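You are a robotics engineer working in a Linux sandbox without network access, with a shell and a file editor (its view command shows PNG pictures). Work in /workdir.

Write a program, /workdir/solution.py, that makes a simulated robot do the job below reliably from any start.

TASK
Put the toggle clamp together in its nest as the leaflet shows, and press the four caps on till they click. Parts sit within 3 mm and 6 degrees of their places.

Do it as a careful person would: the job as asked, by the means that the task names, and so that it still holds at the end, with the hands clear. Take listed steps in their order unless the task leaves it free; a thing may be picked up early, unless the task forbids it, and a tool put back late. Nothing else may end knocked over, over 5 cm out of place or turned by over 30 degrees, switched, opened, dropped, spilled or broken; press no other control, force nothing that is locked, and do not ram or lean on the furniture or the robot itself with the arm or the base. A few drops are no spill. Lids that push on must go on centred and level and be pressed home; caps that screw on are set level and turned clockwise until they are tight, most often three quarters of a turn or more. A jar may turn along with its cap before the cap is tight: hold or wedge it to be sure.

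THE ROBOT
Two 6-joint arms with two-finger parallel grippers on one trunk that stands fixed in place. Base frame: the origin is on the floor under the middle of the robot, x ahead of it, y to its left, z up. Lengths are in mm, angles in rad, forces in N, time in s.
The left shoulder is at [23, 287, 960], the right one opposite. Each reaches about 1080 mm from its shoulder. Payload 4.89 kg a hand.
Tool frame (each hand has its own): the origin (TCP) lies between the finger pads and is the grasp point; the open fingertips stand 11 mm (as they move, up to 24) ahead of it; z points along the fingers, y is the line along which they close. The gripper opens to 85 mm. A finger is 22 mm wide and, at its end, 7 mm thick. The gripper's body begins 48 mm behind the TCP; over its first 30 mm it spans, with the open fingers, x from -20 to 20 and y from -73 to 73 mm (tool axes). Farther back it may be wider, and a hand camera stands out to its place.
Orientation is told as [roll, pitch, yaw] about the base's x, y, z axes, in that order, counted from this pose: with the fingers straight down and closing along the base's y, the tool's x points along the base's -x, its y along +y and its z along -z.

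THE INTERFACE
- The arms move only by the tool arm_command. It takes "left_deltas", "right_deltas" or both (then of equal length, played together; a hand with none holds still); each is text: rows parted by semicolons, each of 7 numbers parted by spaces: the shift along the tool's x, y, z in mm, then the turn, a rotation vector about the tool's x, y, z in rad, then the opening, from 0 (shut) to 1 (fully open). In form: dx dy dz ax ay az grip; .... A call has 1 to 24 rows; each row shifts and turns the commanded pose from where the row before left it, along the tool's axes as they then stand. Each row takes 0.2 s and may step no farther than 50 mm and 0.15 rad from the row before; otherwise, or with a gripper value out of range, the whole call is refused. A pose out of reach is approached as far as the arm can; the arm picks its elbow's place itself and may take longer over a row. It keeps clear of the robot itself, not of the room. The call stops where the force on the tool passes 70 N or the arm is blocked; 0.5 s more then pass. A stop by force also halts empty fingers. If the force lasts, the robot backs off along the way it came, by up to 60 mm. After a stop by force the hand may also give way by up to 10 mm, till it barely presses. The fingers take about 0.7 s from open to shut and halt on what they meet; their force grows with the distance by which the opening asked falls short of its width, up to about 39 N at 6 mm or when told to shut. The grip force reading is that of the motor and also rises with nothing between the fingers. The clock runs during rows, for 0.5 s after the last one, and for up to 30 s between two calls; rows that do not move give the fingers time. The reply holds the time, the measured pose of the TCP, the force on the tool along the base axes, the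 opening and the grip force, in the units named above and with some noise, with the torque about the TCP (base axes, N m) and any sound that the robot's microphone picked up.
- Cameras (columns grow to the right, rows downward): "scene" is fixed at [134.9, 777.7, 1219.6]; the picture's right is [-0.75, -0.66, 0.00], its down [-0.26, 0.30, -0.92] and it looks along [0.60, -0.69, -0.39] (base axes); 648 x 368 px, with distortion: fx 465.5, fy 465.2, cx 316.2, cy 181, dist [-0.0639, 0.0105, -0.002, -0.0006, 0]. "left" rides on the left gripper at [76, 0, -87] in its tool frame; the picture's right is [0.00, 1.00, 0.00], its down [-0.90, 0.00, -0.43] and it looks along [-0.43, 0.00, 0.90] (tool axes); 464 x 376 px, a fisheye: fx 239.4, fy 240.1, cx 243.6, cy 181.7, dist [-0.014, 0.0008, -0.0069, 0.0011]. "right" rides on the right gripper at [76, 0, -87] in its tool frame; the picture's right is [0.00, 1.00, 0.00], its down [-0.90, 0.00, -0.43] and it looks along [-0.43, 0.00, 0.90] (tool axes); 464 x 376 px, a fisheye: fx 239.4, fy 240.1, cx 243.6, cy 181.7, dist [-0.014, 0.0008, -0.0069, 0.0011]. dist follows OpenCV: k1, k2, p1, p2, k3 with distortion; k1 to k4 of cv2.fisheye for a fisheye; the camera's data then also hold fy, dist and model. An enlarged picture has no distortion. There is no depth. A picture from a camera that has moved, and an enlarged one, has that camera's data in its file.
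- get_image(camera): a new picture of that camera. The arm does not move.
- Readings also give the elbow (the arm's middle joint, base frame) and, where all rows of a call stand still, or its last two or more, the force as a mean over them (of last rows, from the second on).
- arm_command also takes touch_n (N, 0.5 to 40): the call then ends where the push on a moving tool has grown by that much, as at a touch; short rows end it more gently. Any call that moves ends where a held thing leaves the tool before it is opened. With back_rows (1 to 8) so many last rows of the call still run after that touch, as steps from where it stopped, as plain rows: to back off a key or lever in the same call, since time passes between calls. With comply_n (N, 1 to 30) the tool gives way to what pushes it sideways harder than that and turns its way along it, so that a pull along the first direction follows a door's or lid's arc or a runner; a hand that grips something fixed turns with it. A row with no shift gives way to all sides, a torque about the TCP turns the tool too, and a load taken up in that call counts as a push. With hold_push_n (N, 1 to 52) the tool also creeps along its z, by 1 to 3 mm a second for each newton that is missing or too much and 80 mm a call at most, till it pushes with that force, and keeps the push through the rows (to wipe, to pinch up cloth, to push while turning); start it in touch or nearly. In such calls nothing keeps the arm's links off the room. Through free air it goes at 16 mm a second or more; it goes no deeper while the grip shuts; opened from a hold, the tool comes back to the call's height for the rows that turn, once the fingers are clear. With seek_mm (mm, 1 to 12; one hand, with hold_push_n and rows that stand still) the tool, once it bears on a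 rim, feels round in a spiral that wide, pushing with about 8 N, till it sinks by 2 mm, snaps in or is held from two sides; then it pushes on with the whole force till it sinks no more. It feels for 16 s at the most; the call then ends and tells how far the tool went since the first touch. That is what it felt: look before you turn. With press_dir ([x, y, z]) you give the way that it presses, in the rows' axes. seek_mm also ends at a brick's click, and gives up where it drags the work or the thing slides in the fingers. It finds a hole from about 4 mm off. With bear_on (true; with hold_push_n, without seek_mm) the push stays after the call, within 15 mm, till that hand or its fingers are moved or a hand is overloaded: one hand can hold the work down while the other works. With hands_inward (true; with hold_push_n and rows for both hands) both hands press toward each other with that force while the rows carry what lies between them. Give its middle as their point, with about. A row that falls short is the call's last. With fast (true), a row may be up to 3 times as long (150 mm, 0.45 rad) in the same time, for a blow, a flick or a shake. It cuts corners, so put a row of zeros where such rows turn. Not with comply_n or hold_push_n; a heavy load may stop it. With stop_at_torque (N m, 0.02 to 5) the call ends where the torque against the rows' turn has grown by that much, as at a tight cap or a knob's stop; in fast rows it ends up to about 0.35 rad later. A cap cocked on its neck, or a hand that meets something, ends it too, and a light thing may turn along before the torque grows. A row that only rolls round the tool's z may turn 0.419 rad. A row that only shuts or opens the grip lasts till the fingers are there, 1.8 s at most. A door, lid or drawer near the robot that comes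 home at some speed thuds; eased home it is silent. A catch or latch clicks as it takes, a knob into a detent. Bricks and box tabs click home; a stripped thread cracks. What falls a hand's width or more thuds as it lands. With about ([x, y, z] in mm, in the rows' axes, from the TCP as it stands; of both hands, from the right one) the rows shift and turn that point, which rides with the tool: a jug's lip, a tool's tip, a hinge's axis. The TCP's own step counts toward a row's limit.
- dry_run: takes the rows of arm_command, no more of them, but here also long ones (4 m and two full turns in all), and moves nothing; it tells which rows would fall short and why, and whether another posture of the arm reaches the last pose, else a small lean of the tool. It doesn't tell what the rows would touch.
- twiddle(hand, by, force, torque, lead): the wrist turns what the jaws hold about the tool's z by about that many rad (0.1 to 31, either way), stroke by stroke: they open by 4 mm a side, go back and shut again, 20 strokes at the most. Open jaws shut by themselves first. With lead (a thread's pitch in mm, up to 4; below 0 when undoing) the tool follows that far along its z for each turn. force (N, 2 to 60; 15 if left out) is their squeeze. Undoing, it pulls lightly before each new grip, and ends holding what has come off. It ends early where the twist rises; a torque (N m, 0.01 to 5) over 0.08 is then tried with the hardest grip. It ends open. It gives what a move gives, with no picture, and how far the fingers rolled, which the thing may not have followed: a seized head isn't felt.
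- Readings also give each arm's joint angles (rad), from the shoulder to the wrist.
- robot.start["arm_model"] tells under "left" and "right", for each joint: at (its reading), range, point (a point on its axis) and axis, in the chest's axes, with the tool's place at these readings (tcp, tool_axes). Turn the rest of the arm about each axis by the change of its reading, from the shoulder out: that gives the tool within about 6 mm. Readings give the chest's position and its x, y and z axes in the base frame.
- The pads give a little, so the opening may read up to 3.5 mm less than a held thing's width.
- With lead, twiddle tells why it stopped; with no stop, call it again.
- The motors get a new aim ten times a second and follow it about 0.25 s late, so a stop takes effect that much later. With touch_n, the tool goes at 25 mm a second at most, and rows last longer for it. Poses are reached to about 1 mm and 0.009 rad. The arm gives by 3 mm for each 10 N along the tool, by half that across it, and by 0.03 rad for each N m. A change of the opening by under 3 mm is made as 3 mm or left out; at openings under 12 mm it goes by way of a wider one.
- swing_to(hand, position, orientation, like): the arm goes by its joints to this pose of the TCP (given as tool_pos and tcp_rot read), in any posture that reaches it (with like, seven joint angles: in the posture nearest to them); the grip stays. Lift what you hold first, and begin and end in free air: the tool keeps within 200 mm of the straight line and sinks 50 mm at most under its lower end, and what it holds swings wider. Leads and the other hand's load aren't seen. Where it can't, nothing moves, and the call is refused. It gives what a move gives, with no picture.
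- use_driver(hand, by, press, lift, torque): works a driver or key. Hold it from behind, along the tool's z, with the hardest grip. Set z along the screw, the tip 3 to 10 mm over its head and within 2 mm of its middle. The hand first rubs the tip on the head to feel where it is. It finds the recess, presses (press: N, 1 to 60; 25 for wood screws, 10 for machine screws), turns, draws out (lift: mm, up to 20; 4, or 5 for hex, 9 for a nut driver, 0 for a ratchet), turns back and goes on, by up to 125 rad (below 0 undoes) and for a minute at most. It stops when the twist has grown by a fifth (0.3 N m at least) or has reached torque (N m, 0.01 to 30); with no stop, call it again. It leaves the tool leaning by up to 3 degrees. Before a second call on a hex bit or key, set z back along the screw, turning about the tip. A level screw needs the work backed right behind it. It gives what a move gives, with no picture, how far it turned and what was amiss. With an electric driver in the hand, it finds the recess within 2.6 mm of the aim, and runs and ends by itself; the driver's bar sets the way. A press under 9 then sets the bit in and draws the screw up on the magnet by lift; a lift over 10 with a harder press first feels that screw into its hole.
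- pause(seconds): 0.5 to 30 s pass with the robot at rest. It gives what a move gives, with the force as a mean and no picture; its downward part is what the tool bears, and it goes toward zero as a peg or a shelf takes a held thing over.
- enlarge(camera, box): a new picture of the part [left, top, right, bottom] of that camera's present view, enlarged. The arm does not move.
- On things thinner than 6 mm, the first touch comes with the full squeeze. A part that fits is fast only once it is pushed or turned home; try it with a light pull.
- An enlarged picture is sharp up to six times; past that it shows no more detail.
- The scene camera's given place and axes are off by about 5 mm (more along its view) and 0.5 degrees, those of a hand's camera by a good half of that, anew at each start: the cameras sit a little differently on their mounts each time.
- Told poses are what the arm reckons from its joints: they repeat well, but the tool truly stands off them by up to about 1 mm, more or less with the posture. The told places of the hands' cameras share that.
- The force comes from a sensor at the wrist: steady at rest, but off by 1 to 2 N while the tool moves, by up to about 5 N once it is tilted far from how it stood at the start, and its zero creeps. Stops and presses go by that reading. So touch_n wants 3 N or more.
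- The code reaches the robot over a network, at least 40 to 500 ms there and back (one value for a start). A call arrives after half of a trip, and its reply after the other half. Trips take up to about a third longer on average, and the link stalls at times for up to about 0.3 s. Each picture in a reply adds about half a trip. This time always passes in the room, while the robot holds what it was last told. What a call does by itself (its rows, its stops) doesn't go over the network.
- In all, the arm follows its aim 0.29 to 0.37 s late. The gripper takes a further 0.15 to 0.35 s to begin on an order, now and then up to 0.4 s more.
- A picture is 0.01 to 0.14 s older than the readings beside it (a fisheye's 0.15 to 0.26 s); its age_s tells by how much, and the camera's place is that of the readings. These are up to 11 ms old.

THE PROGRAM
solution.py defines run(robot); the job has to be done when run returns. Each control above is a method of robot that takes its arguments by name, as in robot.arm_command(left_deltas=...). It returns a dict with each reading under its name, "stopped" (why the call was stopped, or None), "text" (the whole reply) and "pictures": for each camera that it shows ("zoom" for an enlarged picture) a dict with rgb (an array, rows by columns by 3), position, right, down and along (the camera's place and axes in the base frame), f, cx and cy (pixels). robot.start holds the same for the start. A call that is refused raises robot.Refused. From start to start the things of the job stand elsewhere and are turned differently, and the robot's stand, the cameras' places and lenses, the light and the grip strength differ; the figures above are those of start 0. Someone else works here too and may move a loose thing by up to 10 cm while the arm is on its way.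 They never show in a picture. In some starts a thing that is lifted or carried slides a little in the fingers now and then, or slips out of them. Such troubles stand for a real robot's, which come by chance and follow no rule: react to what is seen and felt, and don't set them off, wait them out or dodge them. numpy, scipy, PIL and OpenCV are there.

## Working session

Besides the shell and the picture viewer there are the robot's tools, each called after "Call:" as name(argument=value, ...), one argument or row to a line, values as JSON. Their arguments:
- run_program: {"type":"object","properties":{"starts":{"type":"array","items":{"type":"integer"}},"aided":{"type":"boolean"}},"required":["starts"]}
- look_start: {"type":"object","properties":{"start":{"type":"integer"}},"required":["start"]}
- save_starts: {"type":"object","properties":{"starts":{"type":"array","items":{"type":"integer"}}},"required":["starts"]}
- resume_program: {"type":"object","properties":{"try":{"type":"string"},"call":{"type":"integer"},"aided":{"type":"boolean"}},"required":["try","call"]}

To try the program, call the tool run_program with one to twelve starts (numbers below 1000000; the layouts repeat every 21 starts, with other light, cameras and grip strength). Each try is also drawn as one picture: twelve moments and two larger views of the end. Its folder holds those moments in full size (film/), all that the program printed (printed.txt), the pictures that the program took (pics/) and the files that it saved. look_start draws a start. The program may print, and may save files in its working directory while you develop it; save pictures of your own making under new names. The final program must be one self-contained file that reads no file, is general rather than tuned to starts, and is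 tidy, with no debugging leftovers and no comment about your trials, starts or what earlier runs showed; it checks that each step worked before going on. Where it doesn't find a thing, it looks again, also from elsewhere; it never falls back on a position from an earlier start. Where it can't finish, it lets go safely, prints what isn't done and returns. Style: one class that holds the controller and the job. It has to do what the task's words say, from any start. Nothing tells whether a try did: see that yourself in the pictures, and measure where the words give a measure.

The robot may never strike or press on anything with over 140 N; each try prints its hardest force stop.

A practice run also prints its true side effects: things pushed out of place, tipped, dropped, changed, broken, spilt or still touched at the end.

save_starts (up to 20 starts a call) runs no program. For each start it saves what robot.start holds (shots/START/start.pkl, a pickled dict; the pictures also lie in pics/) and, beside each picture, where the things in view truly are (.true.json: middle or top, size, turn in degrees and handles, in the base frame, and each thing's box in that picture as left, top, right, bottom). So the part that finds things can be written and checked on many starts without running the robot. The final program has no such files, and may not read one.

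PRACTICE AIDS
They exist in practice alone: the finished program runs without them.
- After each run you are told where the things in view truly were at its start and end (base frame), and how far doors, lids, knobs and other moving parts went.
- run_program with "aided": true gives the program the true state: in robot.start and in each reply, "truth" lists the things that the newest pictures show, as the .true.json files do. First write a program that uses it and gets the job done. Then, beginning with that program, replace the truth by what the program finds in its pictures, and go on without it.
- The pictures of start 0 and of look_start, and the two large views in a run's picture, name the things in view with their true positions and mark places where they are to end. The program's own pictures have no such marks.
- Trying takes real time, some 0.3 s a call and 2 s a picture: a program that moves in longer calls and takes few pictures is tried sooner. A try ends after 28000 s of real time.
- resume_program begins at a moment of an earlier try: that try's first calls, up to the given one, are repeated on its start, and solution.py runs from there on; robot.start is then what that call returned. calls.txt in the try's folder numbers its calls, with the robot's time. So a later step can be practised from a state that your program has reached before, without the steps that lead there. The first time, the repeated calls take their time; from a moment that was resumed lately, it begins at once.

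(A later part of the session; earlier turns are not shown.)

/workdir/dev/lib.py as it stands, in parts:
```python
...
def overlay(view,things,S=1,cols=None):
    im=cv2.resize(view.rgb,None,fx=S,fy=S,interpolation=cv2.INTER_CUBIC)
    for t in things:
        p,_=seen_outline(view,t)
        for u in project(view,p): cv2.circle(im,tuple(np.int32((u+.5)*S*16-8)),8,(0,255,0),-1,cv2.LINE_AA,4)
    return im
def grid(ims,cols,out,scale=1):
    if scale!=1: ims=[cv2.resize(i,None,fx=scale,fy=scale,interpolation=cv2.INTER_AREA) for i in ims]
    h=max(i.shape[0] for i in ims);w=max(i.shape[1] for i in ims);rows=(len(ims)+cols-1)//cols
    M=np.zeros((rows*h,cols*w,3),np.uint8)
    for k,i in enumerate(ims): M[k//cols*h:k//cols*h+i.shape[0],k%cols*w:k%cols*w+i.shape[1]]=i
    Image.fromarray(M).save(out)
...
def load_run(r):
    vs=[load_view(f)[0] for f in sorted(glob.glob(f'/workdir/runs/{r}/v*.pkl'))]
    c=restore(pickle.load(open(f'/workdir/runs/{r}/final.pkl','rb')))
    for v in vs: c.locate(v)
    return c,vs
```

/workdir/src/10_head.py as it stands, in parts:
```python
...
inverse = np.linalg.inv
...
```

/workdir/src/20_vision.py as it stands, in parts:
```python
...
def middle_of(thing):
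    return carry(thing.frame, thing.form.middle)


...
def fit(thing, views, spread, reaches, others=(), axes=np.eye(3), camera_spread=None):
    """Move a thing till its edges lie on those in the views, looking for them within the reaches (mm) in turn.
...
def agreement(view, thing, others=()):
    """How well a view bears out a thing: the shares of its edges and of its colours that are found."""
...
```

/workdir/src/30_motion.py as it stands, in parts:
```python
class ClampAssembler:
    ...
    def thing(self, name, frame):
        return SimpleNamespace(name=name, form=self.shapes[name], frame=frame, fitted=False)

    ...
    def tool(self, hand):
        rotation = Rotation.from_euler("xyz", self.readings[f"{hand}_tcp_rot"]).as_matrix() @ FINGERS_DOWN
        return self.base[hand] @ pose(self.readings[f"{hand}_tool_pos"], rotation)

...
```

Call:
run_program(
  starts=[0,2,4,6,9,10,12,15,16,17,18,19],
)

```text
start 0: the program ran to its end; ended at 85 s after 48 calls; force stops 0; side effects: none; picture: runs/008_start0/film.png
truly, at the start (base frame, mm): pivot pin middle [855.0, -235.0, 766.0], turned -61.0 degrees; pivot pin middle [980.0, -284.0, 758.0], turned -113.0 degrees; pivot pin middle [818.0, -292.0, 766.0], turned -51.0 degrees; pivot pin middle [628.0, -10.0, 758.0], turned 136.0 degrees; lower base cheek middle [765.0, 451.0, 742.0], turned 77.0 degrees; toggle link middle [894.0, -340.0, 760.0], turned -91.0 degrees; bronze bush middle [612.0, -211.0, 746.0], turned 164.0 degrees; upper base cheek middle [915.0, 306.0, 773.0], turned -86.0 degrees; toggle link middle [893.0, -392.0, 760.0], turned -91.0 degrees; bronze bush middle [816.0, -354.0, 754.0], turned -177.0 degrees; clamp arm middle [685.0, 431.0, 746.0], turned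 7.0 degrees; clamp handle middle [658.0, -457.0, 749.0], turned -110.0 degrees; clamp spindle middle [658.0, 247.0, 748.0], turned 17.0 degrees; push cap middle [693.0, -327.0, 746.0], turned 83.0 degrees; push cap middle [607.0, -55.0, 746.0], turned 178.0 degrees; push cap middle [629.0, -250.0, 746.0], turned -113.0 degrees
truly, at the end (base frame, mm): pivot pin middle [855.0, -235.0, 766.0], turned -61.0 degrees; pivot pin middle [980.0, -284.0, 758.0], turned -113.0 degrees; pivot pin middle [818.0, -292.0, 766.0], turned -51.0 degrees; pivot pin middle [628.0, -10.0, 758.0], turned 136.0 degrees; lower base cheek middle [765.0, 451.0, 742.0], turned 77.0 degrees; toggle link middle [894.0, -340.0, 760.0], turned -91.0 degrees; bronze bush middle [612.0, -211.0, 746.0], turned 164.0 degrees; upper base cheek middle [915.0, 306.0, 773.0], turned -86.0 degrees; toggle link middle [893.0, -392.0, 760.0], turned -91.0 degrees; bronze bush middle [816.0, -354.0, 754.0], turned -177.0 degrees; clamp arm middle [685.0, 431.0, 746.0], turned 7.0 degrees; clamp handle middle [658.0, -457.0, 749.0], turned -110.0 degrees; clamp spindle middle [658.0, 247.0, 748.0], turned 17.0 degrees; push cap middle [693.0, -327.0, 746.0], turned 83.0 degrees; push cap middle [607.0, -55.0, 746.0], turned 178.0 degrees; push cap middle [629.0, -250.0, 746.0], turned -113.0 degrees

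start 2: the program ran to its end; ended at 86 s after 48 calls; force stops 0; side effects: none; picture: runs/008_start2/film.png
truly, at the start (base frame, mm): pivot pin middle [932.0, -46.0, 758.0], turned -173.0 degrees; pivot pin middle [821.0, -440.0, 758.0], turned 91.0 degrees; pivot pin middle [660.0, -406.0, 758.0], turned -35.0 degrees; pivot pin middle [925.0, -103.0, 758.0], turned -76.0 degrees; lower base cheek middle [774.0, 300.0, 742.0], turned 4.0 degrees; toggle link middle [893.0, -328.0, 760.0], turned -90.0 degrees; bronze bush middle [743.0, -218.0, 747.0], turned 89.0 degrees; upper base cheek middle [890.0, 281.0, 773.0], turned -88.0 degrees; toggle link middle [893.0, -380.0, 760.0], turned -90.0 degrees; bronze bush middle [842.0, -170.0, 746.0], turned -70.0 degrees; clamp arm middle [610.0, 295.0, 746.0], turned 106.0 degrees; clamp handle middle [662.0, -19.0, 749.0], turned -158.0 degrees; clamp spindle middle [688.0, 359.0, 748.0], turned -6.0 degrees; push cap middle [659.0, -140.0, 746.0], turned 128.0 degrees; push cap middle [993.0, -283.0, 746.0], turned -101.0 degrees; push cap middle [701.0, -121.0, 746.0], turned 75.0 degrees
truly, at the end (base frame, mm): pivot pin middle [932.0, -46.0, 758.0], turned -173.0 degrees; pivot pin middle [821.0, -440.0, 758.0], turned 91.0 degrees; pivot pin middle [660.0, -406.0, 758.0], turned -35.0 degrees; pivot pin middle [925.0, -103.0, 758.0], turned -76.0 degrees; lower base cheek middle [774.0, 300.0, 742.0], turned 4.0 degrees; toggle link middle [893.0, -328.0, 760.0], turned -90.0 degrees; bronze bush middle [743.0, -218.0, 747.0], turned 89.0 degrees; upper base cheek middle [890.0, 281.0, 773.0], turned -88.0 degrees; toggle link middle [893.0, -380.0, 760.0], turned -90.0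 degrees; bronze bush middle [842.0, -170.0, 746.0], turned -70.0 degrees; clamp arm middle [610.0, 295.0, 746.0], turned 106.0 degrees; clamp handle middle [662.0, -19.0, 749.0], turned -158.0 degrees; clamp spindle middle [688.0, 359.0, 748.0], turned -6.0 degrees; push cap middle [659.0, -140.0, 746.0], turned 128.0 degrees; push cap middle [993.0, -283.0, 746.0], turned -101.0 degrees; push cap middle [701.0, -121.0, 746.0], turned 75.0 degrees

start 4: the program ran to its end; ended at 88 s after 47 calls; force stops 0; side effects: none; picture: runs/008_start4/film.png
truly, at the start (base frame, mm): pivot pin middle [854.0, -64.0, 766.0], turned -157.0 degrees; pivot pin middle [732.0, -61.0, 758.0], turned -157.0 degrees; pivot pin middle [1046.0, -437.0, 758.0], turned -10.0 degrees; pivot pin middle [864.0, -373.0, 766.0], turned 12.0 degrees; lower base cheek middle [827.0, 490.0, 758.0], turned 83.0 degrees; toggle link middle [943.0, -328.0, 760.0], turned -90.0 degrees; bronze bush middle [883.0, 43.0, 754.0], turned -12.0 degrees; upper base cheek middle [916.0, 328.0, 773.0], turned -79.0 degrees; toggle link middle [943.0, -380.0, 760.0], turned -90.0 degrees; bronze bush middle [742.0, -117.0, 746.0], turned -82.0 degrees; clamp arm middle [742.0, 91.0, 746.0], turned 76.0 degrees; clamp handle middle [752.0, -323.0, 749.0], turned -94.0 degrees; clamp spindle middle [782.0, 246.0, 748.0], turned 17.0 degrees; push cap middle [962.0, -18.0, 746.0], turned 87.0 degrees; push cap middle [976.0, -449.0, 746.0], turned 27.0 degrees; push cap middle [713.0, -167.0, 746.0], turned 56.0 degrees
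truly, at the end (base frame, mm): pivot pin middle [854.0, -64.0, 766.0], turned -157.0 degrees; pivot pin middle [732.0, -61.0, 758.0], turned -157.0 degrees; pivot pin middle [1046.0, -437.0, 758.0], turned -10.0 degrees; pivot pin middle [864.0, -373.0, 766.0], turned 12.0 degrees; lower base cheek middle [827.0, 490.0, 758.0], turned 83.0 degrees; toggle link middle [943.0, -328.0, 760.0], turned -90.0 degrees; bronze bush middle [883.0, 43.0, 754.0], turned -12.0 degrees; upper base cheek middle [916.0, 328.0, 773.0], turned -79.0 degrees; toggle link middle [943.0, -380.0, 760.0], turned -90.0 degrees; bronze bush middle [742.0, -117.0, 746.0], turned -82.0 degrees; clamp arm middle [742.0, 91.0, 746.0], turned 76.0 degrees; clamp handle middle [752.0, -323.0, 749.0], turned -94.0 degrees; clamp spindle middle [782.0, 246.0, 748.0], turned 17.0 degrees; push cap middle [962.0, -18.0, 746.0], turned 87.0 degrees; push cap middle [976.0, -449.0, 746.0], turned 27.0 degrees; push cap middle [713.0, -167.0, 746.0], turned 56.0 degrees

start 6: the program ran to its end; ended at 100 s after 48 calls; force stops 0; side effects: none; picture: runs/008_start6/film.png
truly, at the start (base frame, mm): pivot pin middle [684.0, -123.0, 758.0], turned -92.0 degrees; pivot pin middle [820.0, -174.0, 766.0], turned 57.0 degrees; pivot pin middle [604.0, -344.0, 758.0], turned -2.0 degrees; pivot pin middle [977.0, -560.0, 758.0], turned 40.0 degrees; lower base cheek middle [969.0, 325.0, 743.0], turned -147.0 degrees; toggle link middle [893.0, -428.0, 760.0], turned -90.0 degrees; upper base cheek middle [897.0, 193.0, 773.0], turned -81.0 degrees; toggle link middle [893.0, -480.0, 760.0], turned -90.0 degrees; bronze bush middle [926.0, -195.0, 746.0], turned 47.0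 degrees; clamp arm middle [757.0, 199.0, 746.0], turned 116.0 degrees; clamp handle middle [692.0, -366.0, 749.0], turned -76.0 degrees; clamp spindle middle [659.0, 167.0, 748.0], turned -17.0 degrees; push cap middle [671.0, -200.0, 746.0], turned 82.0 degrees; push cap middle [604.0, -124.0, 746.0], turned -140.0 degrees; push cap middle [884.0, -536.0, 746.0], turned -4.0 degrees; push cap middle [612.0, -237.0, 746.0], turned 45.0 degrees
truly, at the end (base frame, mm): pivot pin middle [684.0, -123.0, 758.0], turned -92.0 degrees; pivot pin middle [820.0, -174.0, 766.0], turned 57.0 degrees; pivot pin middle [604.0, -344.0, 758.0], turned -2.0 degrees; pivot pin middle [977.0, -560.0, 758.0], turned 40.0 degrees; lower base cheek middle [969.0, 325.0, 743.0], turned -147.0 degrees; toggle link middle [893.0, -428.0, 760.0], turned -90.0 degrees; bronze bush middle [979.0, -97.0, 746.0], turned 19.0 degrees; upper base cheek middle [897.0, 193.0, 773.0], turned -81.0 degrees; toggle link middle [893.0, -480.0, 760.0], turned -90.0 degrees; bronze bush middle [926.0, -195.0, 746.0], turned 47.0 degrees; clamp arm middle [757.0, 199.0, 746.0], turned 116.0 degrees; clamp handle middle [692.0, -366.0, 749.0], turned -76.0 degrees; clamp spindle middle [659.0, 167.0, 748.0], turned -17.0 degrees; push cap middle [671.0, -200.0, 746.0], turned 82.0 degrees; push cap middle [604.0, -124.0, 746.0], turned -140.0 degrees; push cap middle [884.0, -536.0, 746.0], turned -4.0 degrees

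start 9: the program ran to its end; ended at 102 s after 47 calls; force stops 0; side effects: none; picture: runs/008_start9/film.png
truly, at the start (base frame, mm): pivot pin middle [741.0, 2.0, 758.0], turned 158.0 degrees; pivot pin middle [898.0, -46.0, 766.0], turned -74.0 degrees; pivot pin middle [755.0, -336.0, 758.0], turned -69.0 degrees; pivot pin middle [700.0, -407.0, 758.0], turned 166.0 degrees; lower base cheek middle [1029.0, 397.0, 745.0], turned -121.0 degrees; toggle link middle [943.0, -328.0, 760.0], turned -90.0 degrees; bronze bush middle [656.0, -77.0, 746.0], turned 57.0 degrees; upper base cheek middle [907.0, 263.0, 773.0], turned -105.0 degrees; toggle link middle [943.0, -380.0, 760.0], turned -90.0 degrees; bronze bush middle [840.0, -189.0, 746.0], turned -152.0 degrees; clamp arm middle [710.0, 116.0, 746.0], turned 41.0 degrees; clamp handle middle [710.0, -204.0, 749.0], turned -119.0 degrees; clamp spindle middle [776.0, 377.0, 748.0], turned -23.0 degrees; push cap middle [1078.0, -399.0, 746.0], turned 149.0 degrees; push cap middle [993.0, -57.0, 746.0], turned -86.0 degrees; push cap middle [842.0, -279.0, 754.0], turned -172.0 degrees
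truly, at the end (base frame, mm): pivot pin middle [741.0, 2.0, 758.0], turned 158.0 degrees; pivot pin middle [898.0, -46.0, 766.0], turned -74.0 degrees; pivot pin middle [755.0, -336.0, 758.0], turned -69.0 degrees; pivot pin middle [700.0, -407.0, 758.0], turned 166.0 degrees; lower base cheek middle [1029.0, 397.0, 745.0], turned -121.0 degrees; toggle link middle [943.0, -328.0, 760.0], turned -90.0 degrees; bronze bush middle [656.0, -77.0, 746.0], turned 57.0 degrees; upper base cheek middle [907.0, 263.0, 773.0], turned -105.0 degrees; toggle link middle [943.0, -380.0, 760.0], turned -90.0 degrees; bronze bush middle [840.0, -189.0, 746.0], turned -152.0 degrees; clamp arm middle [710.0, 116.0, 746.0], turned 41.0 degrees; clamp handle middle [710.0, -204.0, 749.0], turned -119.0 degrees; clamp spindle middle [776.0, 377.0, 748.0], turned -23.0 degrees; push cap middle [879.0, 4.0, 754.0], turned -163.0 degrees; push cap middle [1078.0, -399.0, 746.0], turned 149.0 degrees; push cap middle [993.0, -57.0, 746.0], turned -86.0 degrees

start 10: the program ran to its end; ended at 85 s after 48 calls; force stops 0; side effects: none; picture: runs/008_start10/film.png
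truly, at the start (base frame, mm): pivot pin middle [1033.0, -476.0, 758.0], turned 110.0 degrees; pivot pin middle [667.0, -292.0, 758.0], turned -151.0 degrees; pivot pin middle [701.0, -141.0, 758.0], turned 0.0 degrees; pivot pin middle [716.0, -356.0, 758.0], turned -176.0 degrees; lower base cheek middle [753.0, 211.0, 742.0], turned 85.0 degrees; toggle link middle [916.0, -372.0, 760.0], turned -91.0 degrees; bronze bush middle [790.0, 49.0, 754.0], turned 80.0 degrees; upper base cheek middle [884.0, 198.0, 773.0], turned -94.0 degrees; toggle link middle [915.0, -424.0, 760.0], turned -91.0 degrees; bronze bush middle [833.0, -61.0, 754.0], turned 127.0 degrees; clamp arm middle [621.0, 283.0, 746.0], turned -97.0 degrees; clamp handle middle [784.0, -542.0, 749.0], turned -169.0 degrees; clamp spindle middle [675.0, 251.0, 748.0], turned -1.0 degrees; push cap middle [917.0, -55.0, 746.0], turned -45.0 degrees; push cap middle [620.0, -331.0, 746.0], turned 69.0 degrees; push cap middle [692.0, -176.0, 746.0], turned 0.0 degrees
truly, at the end (base frame, mm): pivot pin middle [1033.0, -476.0, 758.0], turned 110.0 degrees; pivot pin middle [667.0, -292.0, 758.0], turned -151.0 degrees; pivot pin middle [701.0, -141.0, 758.0], turned 0.0 degrees; pivot pin middle [716.0, -356.0, 758.0], turned -176.0 degrees; lower base cheek middle [753.0, 211.0, 742.0], turned 85.0 degrees; toggle link middle [916.0, -372.0, 760.0], turned -91.0 degrees; bronze bush middle [790.0, 49.0, 754.0], turned 80.0 degrees; upper base cheek middle [884.0, 198.0, 773.0], turned -94.0 degrees; toggle link middle [915.0, -424.0, 760.0], turned -91.0 degrees; bronze bush middle [833.0, -61.0, 754.0], turned 127.0 degrees; clamp arm middle [621.0, 283.0, 746.0], turned -97.0 degrees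; clamp handle middle [784.0, -542.0, 749.0], turned -169.0 degrees; clamp spindle middle [675.0, 251.0, 748.0], turned -1.0 degrees; push cap middle [917.0, -55.0, 746.0], turned -45.0 degrees; push cap middle [620.0, -331.0, 746.0], turned 69.0 degrees; push cap middle [692.0, -176.0, 746.0], turned 0.0 degrees

start 12: the program ran to its end; ended at 101 s after 48 calls; force stops 0; side effects: none; picture: runs/008_start12/film.png
truly, at the start (base frame, mm): pivot pin middle [899.0, -267.0, 758.0], turned -130.0 degrees; pivot pin middle [996.0, -173.0, 758.0], turned 137.0 degrees; pivot pin middle [761.0, -368.0, 758.0], turned -117.0 degrees; pivot pin middle [865.0, -204.0, 766.0], turned -112.0 degrees; lower base cheek middle [779.0, 60.0, 742.0], turned -155.0 degrees; toggle link middle [943.0, -428.0, 760.0], turned -90.0 degrees; bronze bush middle [900.0, 3.0, 754.0], turned 158.0 degrees; upper base cheek middle [925.0, 162.0, 773.0], turned -85.0 degrees; toggle link middle [943.0, -480.0, 760.0], turned -90.0 degrees; bronze bush middle [675.0, -442.0, 746.0], turned 56.0 degrees; clamp arm middle [660.0, 127.0, 746.0], turned 114.0 degrees; clamp handle middle [684.0, -290.0, 749.0], turned -97.0 degrees; clamp spindle middle [797.0, 250.0, 748.0], turned 1.0 degrees; push cap middle [881.0, -111.0, 754.0], turned 96.0 degrees; push cap middle [1008.0, -224.0, 746.0], turned -157.0 degrees; push cap middle [815.0, -486.0, 754.0], turned 121.0 degrees
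truly, at the end (base frame, mm): pivot pin middle [899.0, -267.0, 758.0], turned -130.0 degrees; pivot pin middle [996.0, -173.0, 758.0], turned 137.0 degrees; pivot pin middle [761.0, -368.0, 758.0], turned -117.0 degrees; pivot pin middle [865.0, -204.0, 766.0], turned -112.0 degrees; lower base cheek middle [779.0, 60.0, 742.0], turned -155.0 degrees; toggle link middle [943.0, -428.0, 760.0], turned -90.0 degrees; bronze bush middle [900.0, 3.0, 754.0], turned 158.0 degrees; upper base cheek middle [925.0, 162.0, 773.0], turned -85.0 degrees; toggle link middle [943.0, -480.0, 760.0], turned -90.0 degrees; bronze bush middle [675.0, -442.0, 746.0], turned 56.0 degrees; clamp arm middle [660.0, 127.0, 746.0], turned 114.0 degrees; clamp handle middle [684.0, -290.0, 749.0], turned -97.0 degrees; clamp spindle middle [797.0, 250.0, 748.0], turned 1.0 degrees; push cap middle [881.0, -111.0, 754.0], turned 96.0 degrees; push cap middle [1008.0, -224.0, 746.0], turned -157.0 degrees; push cap middle [815.0, -486.0, 754.0], turned 121.0 degrees

start 15: the program ran to its end; ended at 94 s after 48 calls; force stops 0; side effects: none; picture: runs/008_start15/film.png
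truly, at the start (base frame, mm): pivot pin middle [689.0, -192.0, 758.0], turned -172.0 degrees; pivot pin middle [884.0, -182.0, 745.0], turned -179.0 degrees; pivot pin middle [821.0, -359.0, 766.0], turned -66.0 degrees; lower base cheek middle [970.0, 463.0, 745.0], turned -86.0 degrees; toggle link middle [893.0, -328.0, 760.0], turned -90.0 degrees; bronze bush middle [851.0, 49.0, 754.0], turned -115.0 degrees; upper base cheek middle [895.0, 298.0, 773.0], turned -90.0 degrees; toggle link middle [893.0, -380.0, 760.0], turned -90.0 degrees; clamp arm middle [760.0, 271.0, 746.0], turned -102.0 degrees; clamp handle middle [683.0, -396.0, 749.0], turned 107.0 degrees; clamp spindle middle [629.0, 304.0, 748.0], turned 14.0 degrees; push cap middle [624.0, 46.0, 746.0], turned -5.0 degrees; push cap middle [690.0, -57.0, 746.0], turned -169.0 degrees; push cap middle [795.0, -442.0, 746.0], turned -9.0 degrees; push cap middle [845.0, -172.0, 746.0], turned 34.0 degrees; small parts board middle [838.0, -310.0, 749.0], turned -90.0 degrees
truly, at the end (base frame, mm): pivot pin middle [689.0, -192.0, 758.0], turned -172.0 degrees; pivot pin middle [884.0, -182.0, 745.0], turned -179.0 degrees; pivot pin middle [869.0, -45.0, 766.0], turned 83.0 degrees; pivot pin middle [821.0, -359.0, 766.0], turned -66.0 degrees; lower base cheek middle [970.0, 463.0, 745.0], turned -86.0 degrees; toggle link middle [893.0, -328.0, 760.0], turned -90.0 degrees; bronze bush middle [851.0, 49.0, 754.0], turned -115.0 degrees; upper base cheek middle [895.0, 298.0, 773.0], turned -90.0 degrees; toggle link middle [893.0, -380.0, 760.0], turned -90.0 degrees; bronze bush middle [851.0, 3.0, 754.0], turned -26.0 degrees; clamp arm middle [760.0, 271.0, 746.0], turned -102.0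 degrees; clamp handle middle [683.0, -396.0, 749.0], turned 107.0 degrees; clamp spindle middle [629.0, 304.0, 748.0], turned 14.0 degrees; push cap middle [624.0, 46.0, 746.0], turned -5.0 degrees; push cap middle [690.0, -57.0, 746.0], turned -169.0 degrees; push cap middle [795.0, -442.0, 746.0], turned -9.0 degrees

start 16: the program ran to its end; ended at 85 s after 48 calls; force stops 0; side effects: none; picture: runs/008_start16/film.png
truly, at the start (base frame, mm): pivot pin middle [970.0, -474.0, 758.0], turned -38.0 degrees; pivot pin middle [656.0, -104.0, 758.0], turned -10.0 degrees; pivot pin middle [665.0, -309.0, 758.0], turned 161.0 degrees; pivot pin middle [677.0, -374.0, 758.0], turned -32.0 degrees; lower base cheek middle [919.0, 363.0, 758.0], turned 80.0 degrees; toggle link middle [895.0, -383.0, 760.0], turned -92.0 degrees; bronze bush middle [745.0, -466.0, 747.0], turned 122.0 degrees; upper base cheek middle [890.0, 218.0, 773.0], turned -94.0 degrees; toggle link middle [894.0, -435.0, 760.0], turned -92.0 degrees; bronze bush middle [805.0, -478.0, 747.0], turned 0.0 degrees; clamp arm middle [686.0, 408.0, 746.0], turned 112.0 degrees; clamp handle middle [687.0, 13.0, 749.0], turned -104.0 degrees; clamp spindle middle [632.0, 167.0, 748.0], turned -26.0 degrees; push cap middle [821.0, 49.0, 754.0], turned 39.0 degrees; push cap middle [630.0, -483.0, 746.0], turned 151.0 degrees; push cap middle [808.0, -150.0, 754.0], turned -15.0 degrees
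truly, at the end (base frame, mm): pivot pin middle [970.0, -474.0, 758.0], turned -38.0 degrees; pivot pin middle [656.0, -104.0, 758.0], turned -10.0 degrees; pivot pin middle [665.0, -309.0, 758.0], turned 161.0 degrees; pivot pin middle [677.0, -374.0, 758.0], turned -32.0 degrees; lower base cheek middle [919.0, 363.0, 758.0], turned 80.0 degrees; toggle link middle [895.0, -383.0, 760.0], turned -92.0 degrees; bronze bush middle [745.0, -466.0, 747.0], turned 122.0 degrees; upper base cheek middle [890.0, 218.0, 773.0], turned -94.0 degrees; toggle link middle [894.0, -435.0, 760.0], turned -92.0 degrees; bronze bush middle [805.0, -478.0, 747.0], turned 0.0 degrees; clamp arm middle [686.0, 408.0, 746.0], turned 112.0 degrees; clamp handle middle [687.0, 13.0, 749.0], turned -104.0 degrees; clamp spindle middle [632.0, 167.0, 748.0], turned -26.0 degrees; push cap middle [821.0, 49.0, 754.0], turned 39.0 degrees; push cap middle [630.0, -483.0, 746.0], turned 151.0 degrees; push cap middle [808.0, -150.0, 754.0], turned -15.0 degrees

start 17: the program ran to its end; ended at 54 s after 33 calls; force stops 0; side effects: none; picture: runs/008_start17/film.png
truly, at the start (base frame, mm): pivot pin middle [509.0, -554.0, 758.0], turned -31.0 degrees; pivot pin middle [737.0, -688.0, 758.0], turned 24.0 degrees; pivot pin middle [719.0, -645.0, 758.0], turned -22.0 degrees; pivot pin middle [641.0, -565.0, 766.0], turned -138.0 degrees; lower base cheek middle [801.0, -521.0, 751.0], turned -18.0 degrees; toggle link middle [499.0, -833.0, 760.0], turned -141.0 degrees; bronze bush middle [669.0, -588.0, 754.0], turned 167.0 degrees; upper base cheek middle [957.0, -363.0, 773.0], turned -131.0 degrees; toggle link middle [459.0, -866.0, 760.0],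 turned -141.0 degrees; bronze bush middle [596.0, -614.0, 754.0], turned 116.0 degrees; clamp arm middle [916.0, -236.0, 746.0], turned -128.0 degrees; clamp handle middle [341.0, -603.0, 749.0], turned -126.0 degrees; clamp spindle middle [792.0, -207.0, 748.0], turned -35.0 degrees; push cap middle [759.0, -659.0, 746.0], turned 13.0 degrees; push cap middle [468.0, -510.0, 746.0], turned 174.0 degrees; push cap middle [534.0, -458.0, 746.0], turned 180.0 degrees
truly, at the end (base frame, mm): pivot pin middle [509.0, -554.0, 758.0], turned -31.0 degrees; pivot pin middle [737.0, -688.0, 758.0], turned 24.0 degrees; pivot pin middle [719.0, -645.0, 758.0], turned -22.0 degrees; pivot pin middle [641.0, -565.0, 766.0], turned -138.0 degrees; lower base cheek middle [801.0, -521.0, 751.0], turned -18.0 degrees; toggle link middle [499.0, -833.0, 760.0], turned -141.0 degrees; bronze bush middle [669.0, -588.0, 754.0], turned 167.0 degrees; upper base cheek middle [957.0, -363.0, 773.0], turned -131.0 degrees; toggle link middle [459.0, -866.0, 760.0], turned -141.0 degrees; bronze bush middle [596.0, -614.0, 754.0], turned 116.0 degrees; clamp arm middle [916.0, -236.0, 746.0], turned -128.0 degrees; clamp handle middle [341.0, -603.0, 749.0], turned -126.0 degrees; clamp spindle middle [792.0, -207.0, 748.0], turned -35.0 degrees; push cap middle [759.0, -659.0, 746.0], turned 13.0 degrees; push cap middle [468.0, -510.0, 746.0], turned 174.0 degrees; push cap middle [534.0, -458.0, 746.0], turned 180.0 degrees

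start 18: the program ran to its end; ended at 92 s after 48 calls; force stops 0; side effects: none; picture: runs/008_start18/film.png
truly, at the start (base frame, mm): pivot pin middle [614.0, -405.0, 758.0], turned -151.0 degrees; pivot pin middle [881.0, -179.0, 758.0], turned 137.0 degrees; pivot pin middle [838.0, 76.0, 766.0], turned 110.0 degrees; pivot pin middle [948.0, -105.0, 758.0], turned 96.0 degrees; lower base cheek middle [816.0, 492.0, 758.0], turned -161.0 degrees; toggle link middle [913.0, -367.0, 760.0], turned -98.0 degrees; bronze bush middle [686.0, -158.0, 746.0], turned -67.0 degrees; upper base cheek middle [867.0, 315.0, 773.0], turned -83.0 degrees; toggle link middle [905.0, -418.0, 760.0], turned -98.0 degrees; bronze bush middle [713.0, -219.0, 746.0], turned -86.0 degrees; clamp arm middle [656.0, 115.0, 746.0], turned -155.0 degrees; clamp handle middle [662.0, -331.0, 749.0], turned -165.0 degrees; clamp spindle middle [642.0, 335.0, 748.0], turned 8.0 degrees; push cap middle [644.0, -151.0, 746.0], turned 1.0 degrees; push cap middle [696.0, 20.0, 746.0], turned -175.0 degrees; push cap middle [917.0, -296.0, 754.0], turned -103.0 degrees
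truly, at the end (base frame, mm): pivot pin middle [614.0, -405.0, 758.0], turned -151.0 degrees; pivot pin middle [881.0, -179.0, 758.0], turned 137.0 degrees; pivot pin middle [838.0, 76.0, 766.0], turned 110.0 degrees; pivot pin middle [948.0, -105.0, 758.0], turned 96.0 degrees; lower base cheek middle [816.0, 492.0, 758.0], turned -161.0 degrees; toggle link middle [913.0, -367.0, 760.0], turned -98.0 degrees; bronze bush middle [686.0, -158.0, 746.0], turned -67.0 degrees; upper base cheek middle [867.0, 315.0, 773.0], turned -83.0 degrees; toggle link middle [905.0, -418.0, 760.0], turned -98.0 degrees; bronze bush middle [713.0, -219.0, 746.0], turned -86.0 degrees; clamp arm middle [656.0, 115.0, 746.0], turned -155.0 degrees; clamp handle middle [662.0, -331.0, 749.0], turned -165.0 degrees; clamp spindle middle [642.0, 335.0, 748.0], turned 8.0 degrees; push cap middle [644.0, -151.0, 746.0], turned 1.0 degrees; push cap middle [696.0, 20.0, 746.0], turned -175.0 degrees; push cap middle [917.0, -296.0, 754.0], turned -103.0 degrees

start 19: the program ran to its end; ended at 89 s after 48 calls; force stops 0; side effects: none; picture: runs/008_start19/film.png
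truly, at the start (base frame, mm): pivot pin middle [706.0, -185.0, 758.0], turned 116.0 degrees; pivot pin middle [705.0, -134.0, 758.0], turned -18.0 degrees; pivot pin middle [734.0, -281.0, 758.0], turned -95.0 degrees; pivot pin middle [669.0, -121.0, 758.0], turned -13.0 degrees; lower base cheek middle [752.0, 351.0, 742.0], turned 1.0 degrees; toggle link middle [924.0, -328.0, 760.0], turned -97.0 degrees; bronze bush middle [1030.0, -441.0, 746.0], turned -44.0 degrees; upper base cheek middle [873.0, 316.0, 773.0], turned -103.0 degrees; toggle link middle [918.0, -380.0, 760.0], turned -97.0 degrees; clamp arm middle [652.0, 62.0, 746.0], turned -145.0 degrees; clamp handle middle [620.0, -332.0, 749.0], turned -61.0 degrees; clamp spindle middle [677.0, 231.0, 748.0], turned -4.0 degrees; push cap middle [869.0, -468.0, 746.0], turned 53.0 degrees; push cap middle [826.0, -9.0, 754.0], turned 88.0 degrees; push cap middle [937.0, -87.0, 746.0], turned -108.0 degrees; push cap middle [735.0, -389.0, 746.0], turned 136.0 degrees
truly, at the end (base frame, mm): pivot pin middle [706.0, -185.0, 758.0], turned 116.0 degrees; pivot pin middle [705.0, -134.0, 758.0], turned -18.0 degrees; pivot pin middle [734.0, -281.0, 758.0], turned -95.0 degrees; pivot pin middle [669.0, -121.0, 758.0], turned -13.0 degrees; lower base cheek middle [752.0, 351.0, 742.0], turned 1.0 degrees; toggle link middle [924.0, -328.0, 760.0], turned -97.0 degrees; bronze bush middle [1030.0, -441.0, 746.0], turned -44.0 degrees; upper base cheek middle [873.0, 316.0, 773.0], turned -103.0 degrees; toggle link middle [918.0, -380.0, 760.0], turned -97.0 degrees; bronze bush middle [917.0, -143.0, 746.0], turned -14.0 degrees; clamp arm middle [652.0, 62.0, 746.0], turned -145.0 degrees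; clamp handle middle [620.0, -332.0, 749.0], turned -61.0 degrees; clamp spindle middle [677.0, 231.0, 748.0], turned -4.0 degrees; push cap middle [869.0, -468.0, 746.0], turned 53.0 degrees; push cap middle [826.0, -9.0, 754.0], turned 88.0 degrees; push cap middle [937.0, -87.0, 746.0], turned -108.0 degrees
```

```bash
cd /workdir; ls -l --time-style=full-iso runs/008_start*/v0003.pkl runs/008_start*/final.pkl 2>&1| awk '{print substr($7,1,8),$9}' | sort | tr '\n' ' '; grep -h -e "right \[" -e "left \[" -e REPLY runs/008*/log.txt | cut -c1-170
```

```text
05:06:11 runs/008_start9/v0003.pkl 05:06:13 runs/008_start16/v0003.pkl 05:06:17 runs/008_start6/v0003.pkl 05:06:18 runs/008_start4/v0003.pkl 05:06:34 runs/008_start0/v0003.pkl 05:06:40 runs/008_start17/v0003.pkl 05:06:41 runs/008_start19/v0003.pkl 05:06:47 runs/008_start18/v0003.pkl 05:07:05 runs/008_start2/v0003.pkl 05:07:08 runs/008_start10/v0003.pkl 05:07:12 runs/008_start12/v0003.pkl 05:07:18 runs/008_start15/v0003.pkl 05:07:47 runs/008_start17/final.pkl 05:07:52 runs/008_start16/final.pkl 05:08:05 runs/008_start4/final.pkl 05:08:05 runs/008_start9/final.pkl 05:08:08 runs/008_start6/final.pkl 05:08:12 runs/008_start0/final.pkl 05:08:22 runs/008_start19/final.pkl 05:08:28 runs/008_start18/final.pkl 05:08:39 runs/008_start2/final.pkl 05:08:44 runs/008_start10/final.pkl 05:08:49 runs/008_start12/final.pkl 05:08:52 runs/008_start15/final.pkl [13 4] right ['right'] [788.3   20.24 747.39] [ 0.    0.   90.06] [0.59 0.1  1.13] [-1.94 -2.26 -2.05] 32.59797024726868
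[27 5] left ['right', 'left'] [787.57  20.2  748.52] [ 0.   -0.   89.64] [-2.1   1.42 -0.72] [ 2.28  5.43 -4.29] 66.81522345542908
[13 4] right ['right'] [788.04 -29.72 748.25] [ 0.   -0.   89.89] [0.92 0.32 0.22] [-4.14  0.75  4.46] 36.031625509262085
[27 5] left ['right', 'left'] [787.27 -30.53 748.67] [ 0.   -0.   89.82] [-1.83  3.12 -8.29] [ 3.4  10.99  0.79] 70.19904017448425
[13 4] right ['right'] [839.68 -77.77 748.75] [-0.   -0.   89.97] [-1.13 -0.4  -0.19] [ 0.09 -0.99 -2.6 ] 38.04653811454773
[27 5] left ['right', 'left'] [839.17 -78.02 747.88] [ 0.   -0.   89.95] [-0.44  0.18 -2.39] [ 3.29  3.73 -2.42] 72.22722959518433
[13 4] right ['right'] [787.27  20.47 746.85] [-0.   -0.   90.07] [-0.72  3.01  0.63] [ 4.37 -1.53  3.55] 37.20990061759949
[27 5] left ['right', 'left'] [788.32  21.6  747.99] [-0.    0.   89.96] [1.26 0.01 1.59] [ 6.35 -3.69 -3.  ] 71.18439865112305
[13 4] right ['right'] [787.43 -30.31 748.39] [ 0.    0.   89.86] [ 1.43 -2.37  0.68] [-2.76  0.32  1.1 ] 31.723198890686035
[27 6] left ['right', 'left'] [787.42 -29.76 748.2 ] [-0.   -0.   89.81] [-0.72  0.45  1.8 ] [-7.69 -0.43  1.68] 66.17529201507568
[13 4] right ['right'] [ 678.04 -506.91  747.05] [ -0.     0.   134.89] [-0.8   2.35 -5.23] [-0.12  2.96 -7.37] 38.16713809967041
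[13 4] left ['right'] [ 675.5  -494.16  747.98] [ -0.    -0.   134.23] [0. 0. 0.] [0. 0. 0.] 38.17263603210449
[13 4] right ['right'] [788.78  19.58 747.31] [ 0.    0.   89.81] [-0.69  2.63 -2.46] [ -8.25  -0.7  -10.2 ] 36.216487407684326
[27 5] left ['right', 'left'] [788.72  20.48 747.85] [ 0.   -0.   90.49] [-1.41  0.29 -1.9 ] [-2.33 -3.78  8.4 ] 70.88305163383484
[13 4] right ['right'] [788.77  19.68 748.3 ] [ 0.    0.   90.11] [-2.54  0.09 -0.86] [-4.79  3.95  0.16] 36.08909273147583
[27 5] left ['right', 'left'] [788.21  20.22 747.87] [ 0.    0.   90.19] [-1.53  1.11  1.49] [ 1.25 -6.24  6.87] 71.89792537689209
[13 4] right ['right'] [788.09  20.47 747.83] [ 0.   -0.   90.01] [-0.9   0.75 -1.14] [-4.19  1.81  2.89] 36.98603296279907
[27 5] left ['right', 'left'] [786.89  19.35 744.01] [ 0.   -0.   89.88] [ 1.78 -1.17  3.37] [-3.49  1.3  -1.68] 70.06065225601196
[13 4] right ['right'] [838.39  20.01 747.41] [ 0.    0.   90.01] [0.81 0.51 1.74] [-0.52 -4.36 -2.51] 31.722447633743286
[26 5] left ['right', 'left'] [838.41  20.13 748.45] [ 0.   -0.   90.32] [-1.55 -2.54 -3.75] [-2.87  4.17  4.37] 71.84701800346375
[13 4] right ['right'] [791.06 -80.01 746.64] [ 0.   -0.   89.97] [-0.67 -2.65 -1.1 ] [0.45 3.12 2.51] 32.614755153656006
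[27 6] left ['right', 'left'] [789.67 -78.04 746.39] [ 0.   0.  90.1] [-0.7   0.22 -1.63] [2.21 3.62 1.99] 74.10901308059692
[13 4] right ['right'] [837.79  19.47 746.26] [ 0.    0.   89.99] [-0.19 -0.25  5.24] [-2.47  0.88 -3.6 ] 33.12488031387329
[26 5] left ['right', 'left'] [840.01  18.83 744.98] [ 0.   -0.   90.13] [-0.99 -0.32 -7.69] [-3.24  4.71  2.4 ] 72.74678325653076
```

```bash
cd /workdir && cat > /tmp/t2.py <<'E'
exec(open('/workdir/dev/lib.py').read())
from scipy.optimize import least_squares
for r in sorted(glob.glob('runs/00[78]*')):
    c,vs=load_run(r[5:])
    for k,h in enumerate(c.hands):
        V=vs[6*k:6*k+6]
        out=[]
        for v in V:
            n=c.thing('nest',np.eye(4)); fit(n,[v],(2,2,3,1e-4,1e-4,.01),(1.5,1,.6,.5)); out.append(middle_of(n)-n.form.middle)
        n=c.thing('nest',np.eye(4))
        m=fit(n,V,(5,5,5,1e-4,1e-4,.03),(2,1,.7,.5,.5,.5,.5,.5),camera_spread=(4,4,6,.01,.01,.01))
        N=inverse(c.base[h])@n.frame
        print(r[5:],h,'A',N[:3,3],'cor',(c.correction[h]@m)[:3,3],'rms',np.std(out,0),'agree',np.round(np.min([agreement(v,n)[0] for v in V]),2))
E
python /tmp/t2.py
```

```text
007_start1 right A [787.26  21.33 747.14] cor [0.71 3.26 0.84] rms [0.11 0.12 0.31] agree 0.91
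007_start1 left A [787.62  21.52 749.13] cor [-1.25  0.1  -2.52] rms [0.14 0.2  0.35] agree 0.88
007_start14 right A [786.33 -80.8  748.25] cor [ 0.96  1.32 -0.18] rms [0.52 0.4  0.95] agree 0.29
007_start14 left A [787.7  -79.73 748.16] cor [-0.84  1.33 -1.77] rms [0.17 0.15 0.07] agree 0.9
007_start5 right A [ 606.25 -506.83  747.01] cor [-0.48 -0.7   0.63] rms [0.17 0.14 0.2 ] agree 0.89
008_start0 right A [788.3   20.24 747.39] cor [0.64 0.09 1.14] rms [0.32 0.09 0.27] agree 0.58
008_start0 left A [787.55  20.19 748.54] cor [-2.21  1.49 -0.72] rms [0.11 0.1  0.38] agree 0.91
008_start10 right A [788.05 -29.72 748.32] cor [0.97 0.42 0.2 ] rms [0.18 0.28 0.34] agree 0.68
008_start10 left A [787.26 -30.55 748.71] cor [-2.21  3.27 -8.31] rms [0.26 0.11 0.41] agree 0.89
008_start12 right A [839.64 -77.73 748.77] cor [-0.89 -0.43 -0.25] rms [0.29 0.23 0.84] agree 0.29
008_start12 left A [839.07 -78.01 747.83] cor [-0.33 -0.04 -2.34] rms [0.25 0.32 0.53] agree 0.29
008_start15 right A [787.28  20.47 746.87] cor [-0.75  3.1   0.63] rms [0.07 0.2  0.23] agree 0.85
008_start15 left A [788.33  21.61 748.  ] cor [1.39 0.05 1.61] rms [0.14 0.2  0.27] agree 0.84
008_start16 right A [787.43 -30.3  748.37] cor [ 1.48 -2.47  0.68] rms [0.07 0.18 0.4 ] agree 0.91
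008_start16 left A [787.44 -29.73 748.39] cor [-0.66  0.39  1.65] rms [0.21 0.21 0.4 ] agree 0.86
008_start17 right A [ 678.03 -506.92  747.07] cor [-0.85  2.42 -5.25] rms [0.09 0.15 0.09] agree 0.89
008_start18 right A [788.82  19.59 747.4 ] cor [-0.6   2.55 -2.54] rms [0.13 0.21 0.18] agree 0.92
008_start18 left A [788.74  20.48 747.89] cor [-1.43  0.36 -1.96] rms [0.21 0.12 0.35] agree 0.91
008_start19 right A [788.76  19.67 748.27] cor [-2.73 -0.05 -0.88] rms [0.15 0.19 0.33] agree 0.91
008_start19 left A [788.25  20.25 747.84] cor [-1.5   1.07  1.49] rms [0.17 0.1  0.25] agree 0.93
008_start2 right A [788.09  20.47 747.83] cor [-1.    0.68 -1.15] rms [0.16 0.28 0.34] agree 0.89
008_start2 left A [788.14  20.21 747.74] cor [3.48 2.34 0.74] rms [0.36 0.75 0.4 ] agree 0.71
008_start4 right A [838.39  20.01 747.41] cor [0.98 0.57 1.74] rms [0.13 0.21 0.13] agree 0.95
008_start4 left A [838.4   20.12 748.36] cor [-1.66 -2.73 -3.72] rms [0.15 0.12 0.38] agree 0.96
008_start6 right A [791.08 -80.03 746.53] cor [-0.83 -2.71 -1.01] rms [0.57 0.37 1.72] agree 0.29
008_start6 left A [789.69 -78.05 746.36] cor [-0.85  0.26 -1.61] rms [0.14 0.12 0.54] agree 0.31
008_start9 right A [837.78  19.47 746.24] cor [-0.24 -0.3   5.27] rms [0.13 0.15 0.19] agree 0.91
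008_start9 left A [837.98  20.29 747.88] cor [  0.44   0.74 -10.79] rms [0.45 0.64 1.4 ] agree 0.94
```

```bash
cd /workdir && cat > /tmp/t2.py <<'E'
exec(open('/workdir/dev/lib.py').read())
ims=[]
for r,k in (('007_start14',0),('008_start6',1),('008_start9',1)):
    c,vs=load_run(r); V=vs[6*k:6*k+6]
    print([np.round(agreement(v,c.nest)[0],2) for v in V])
    print([np.round(np.degrees(np.arccos(-v.tool[2,2]))) for v in V], [v.camera[:3,3].round() for v in V])
    ims+=[overlay(v,[c.nest]) for v in V]
grid(ims,6,'/tmp/m.png',.56)
E
python /tmp/t2.py
```

```text
[np.float32(0.89), np.float32(0.98), np.float32(0.33), np.float32(0.54), np.float32(0.34), np.float32(0.43)]
[np.float64(0.0), np.float64(8.0), np.float64(26.0), np.float64(17.0), np.float64(26.0), np.float64(17.0)] [array([ 35.,  32., 215.]), array([ 35., -63., 192.]), array([-51.,  34., 196.]), array([ 95.,  33., 207.]), array([121.,  31., 197.]), array([-25.,  30., 206.])]
[np.float32(0.97), np.float32(0.99), np.float32(0.52), np.float32(0.41), np.float32(0.31), np.float32(0.36)]
[np.float64(17.0), np.float64(8.0), np.float64(18.0), np.float64(17.0), np.float64(9.0), np.float64(17.0)] [array([  6., -17., 211.]), array([ 36., -62., 194.]), array([-52.,  32., 198.]), array([ 37., -28., 209.]), array([118.,  10., 198.]), array([-23.,  34., 209.])]
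[np.float32(0.94), np.float32(0.96), np.float32(0.32), np.float32(0.33), np.float32(0.47), np.float32(0.53)]
[np.float64(17.0), np.float64(9.0), np.float64(17.0), np.float64(17.0), np.float64(9.0), np.float64(17.0)] [array([ 33., -29., 216.]), array([ 35., -68., 199.]), array([-58.,  31., 204.]), array([ 31., -31., 215.]), array([121.,   8., 206.]), array([-23.,  32., 217.])]
```

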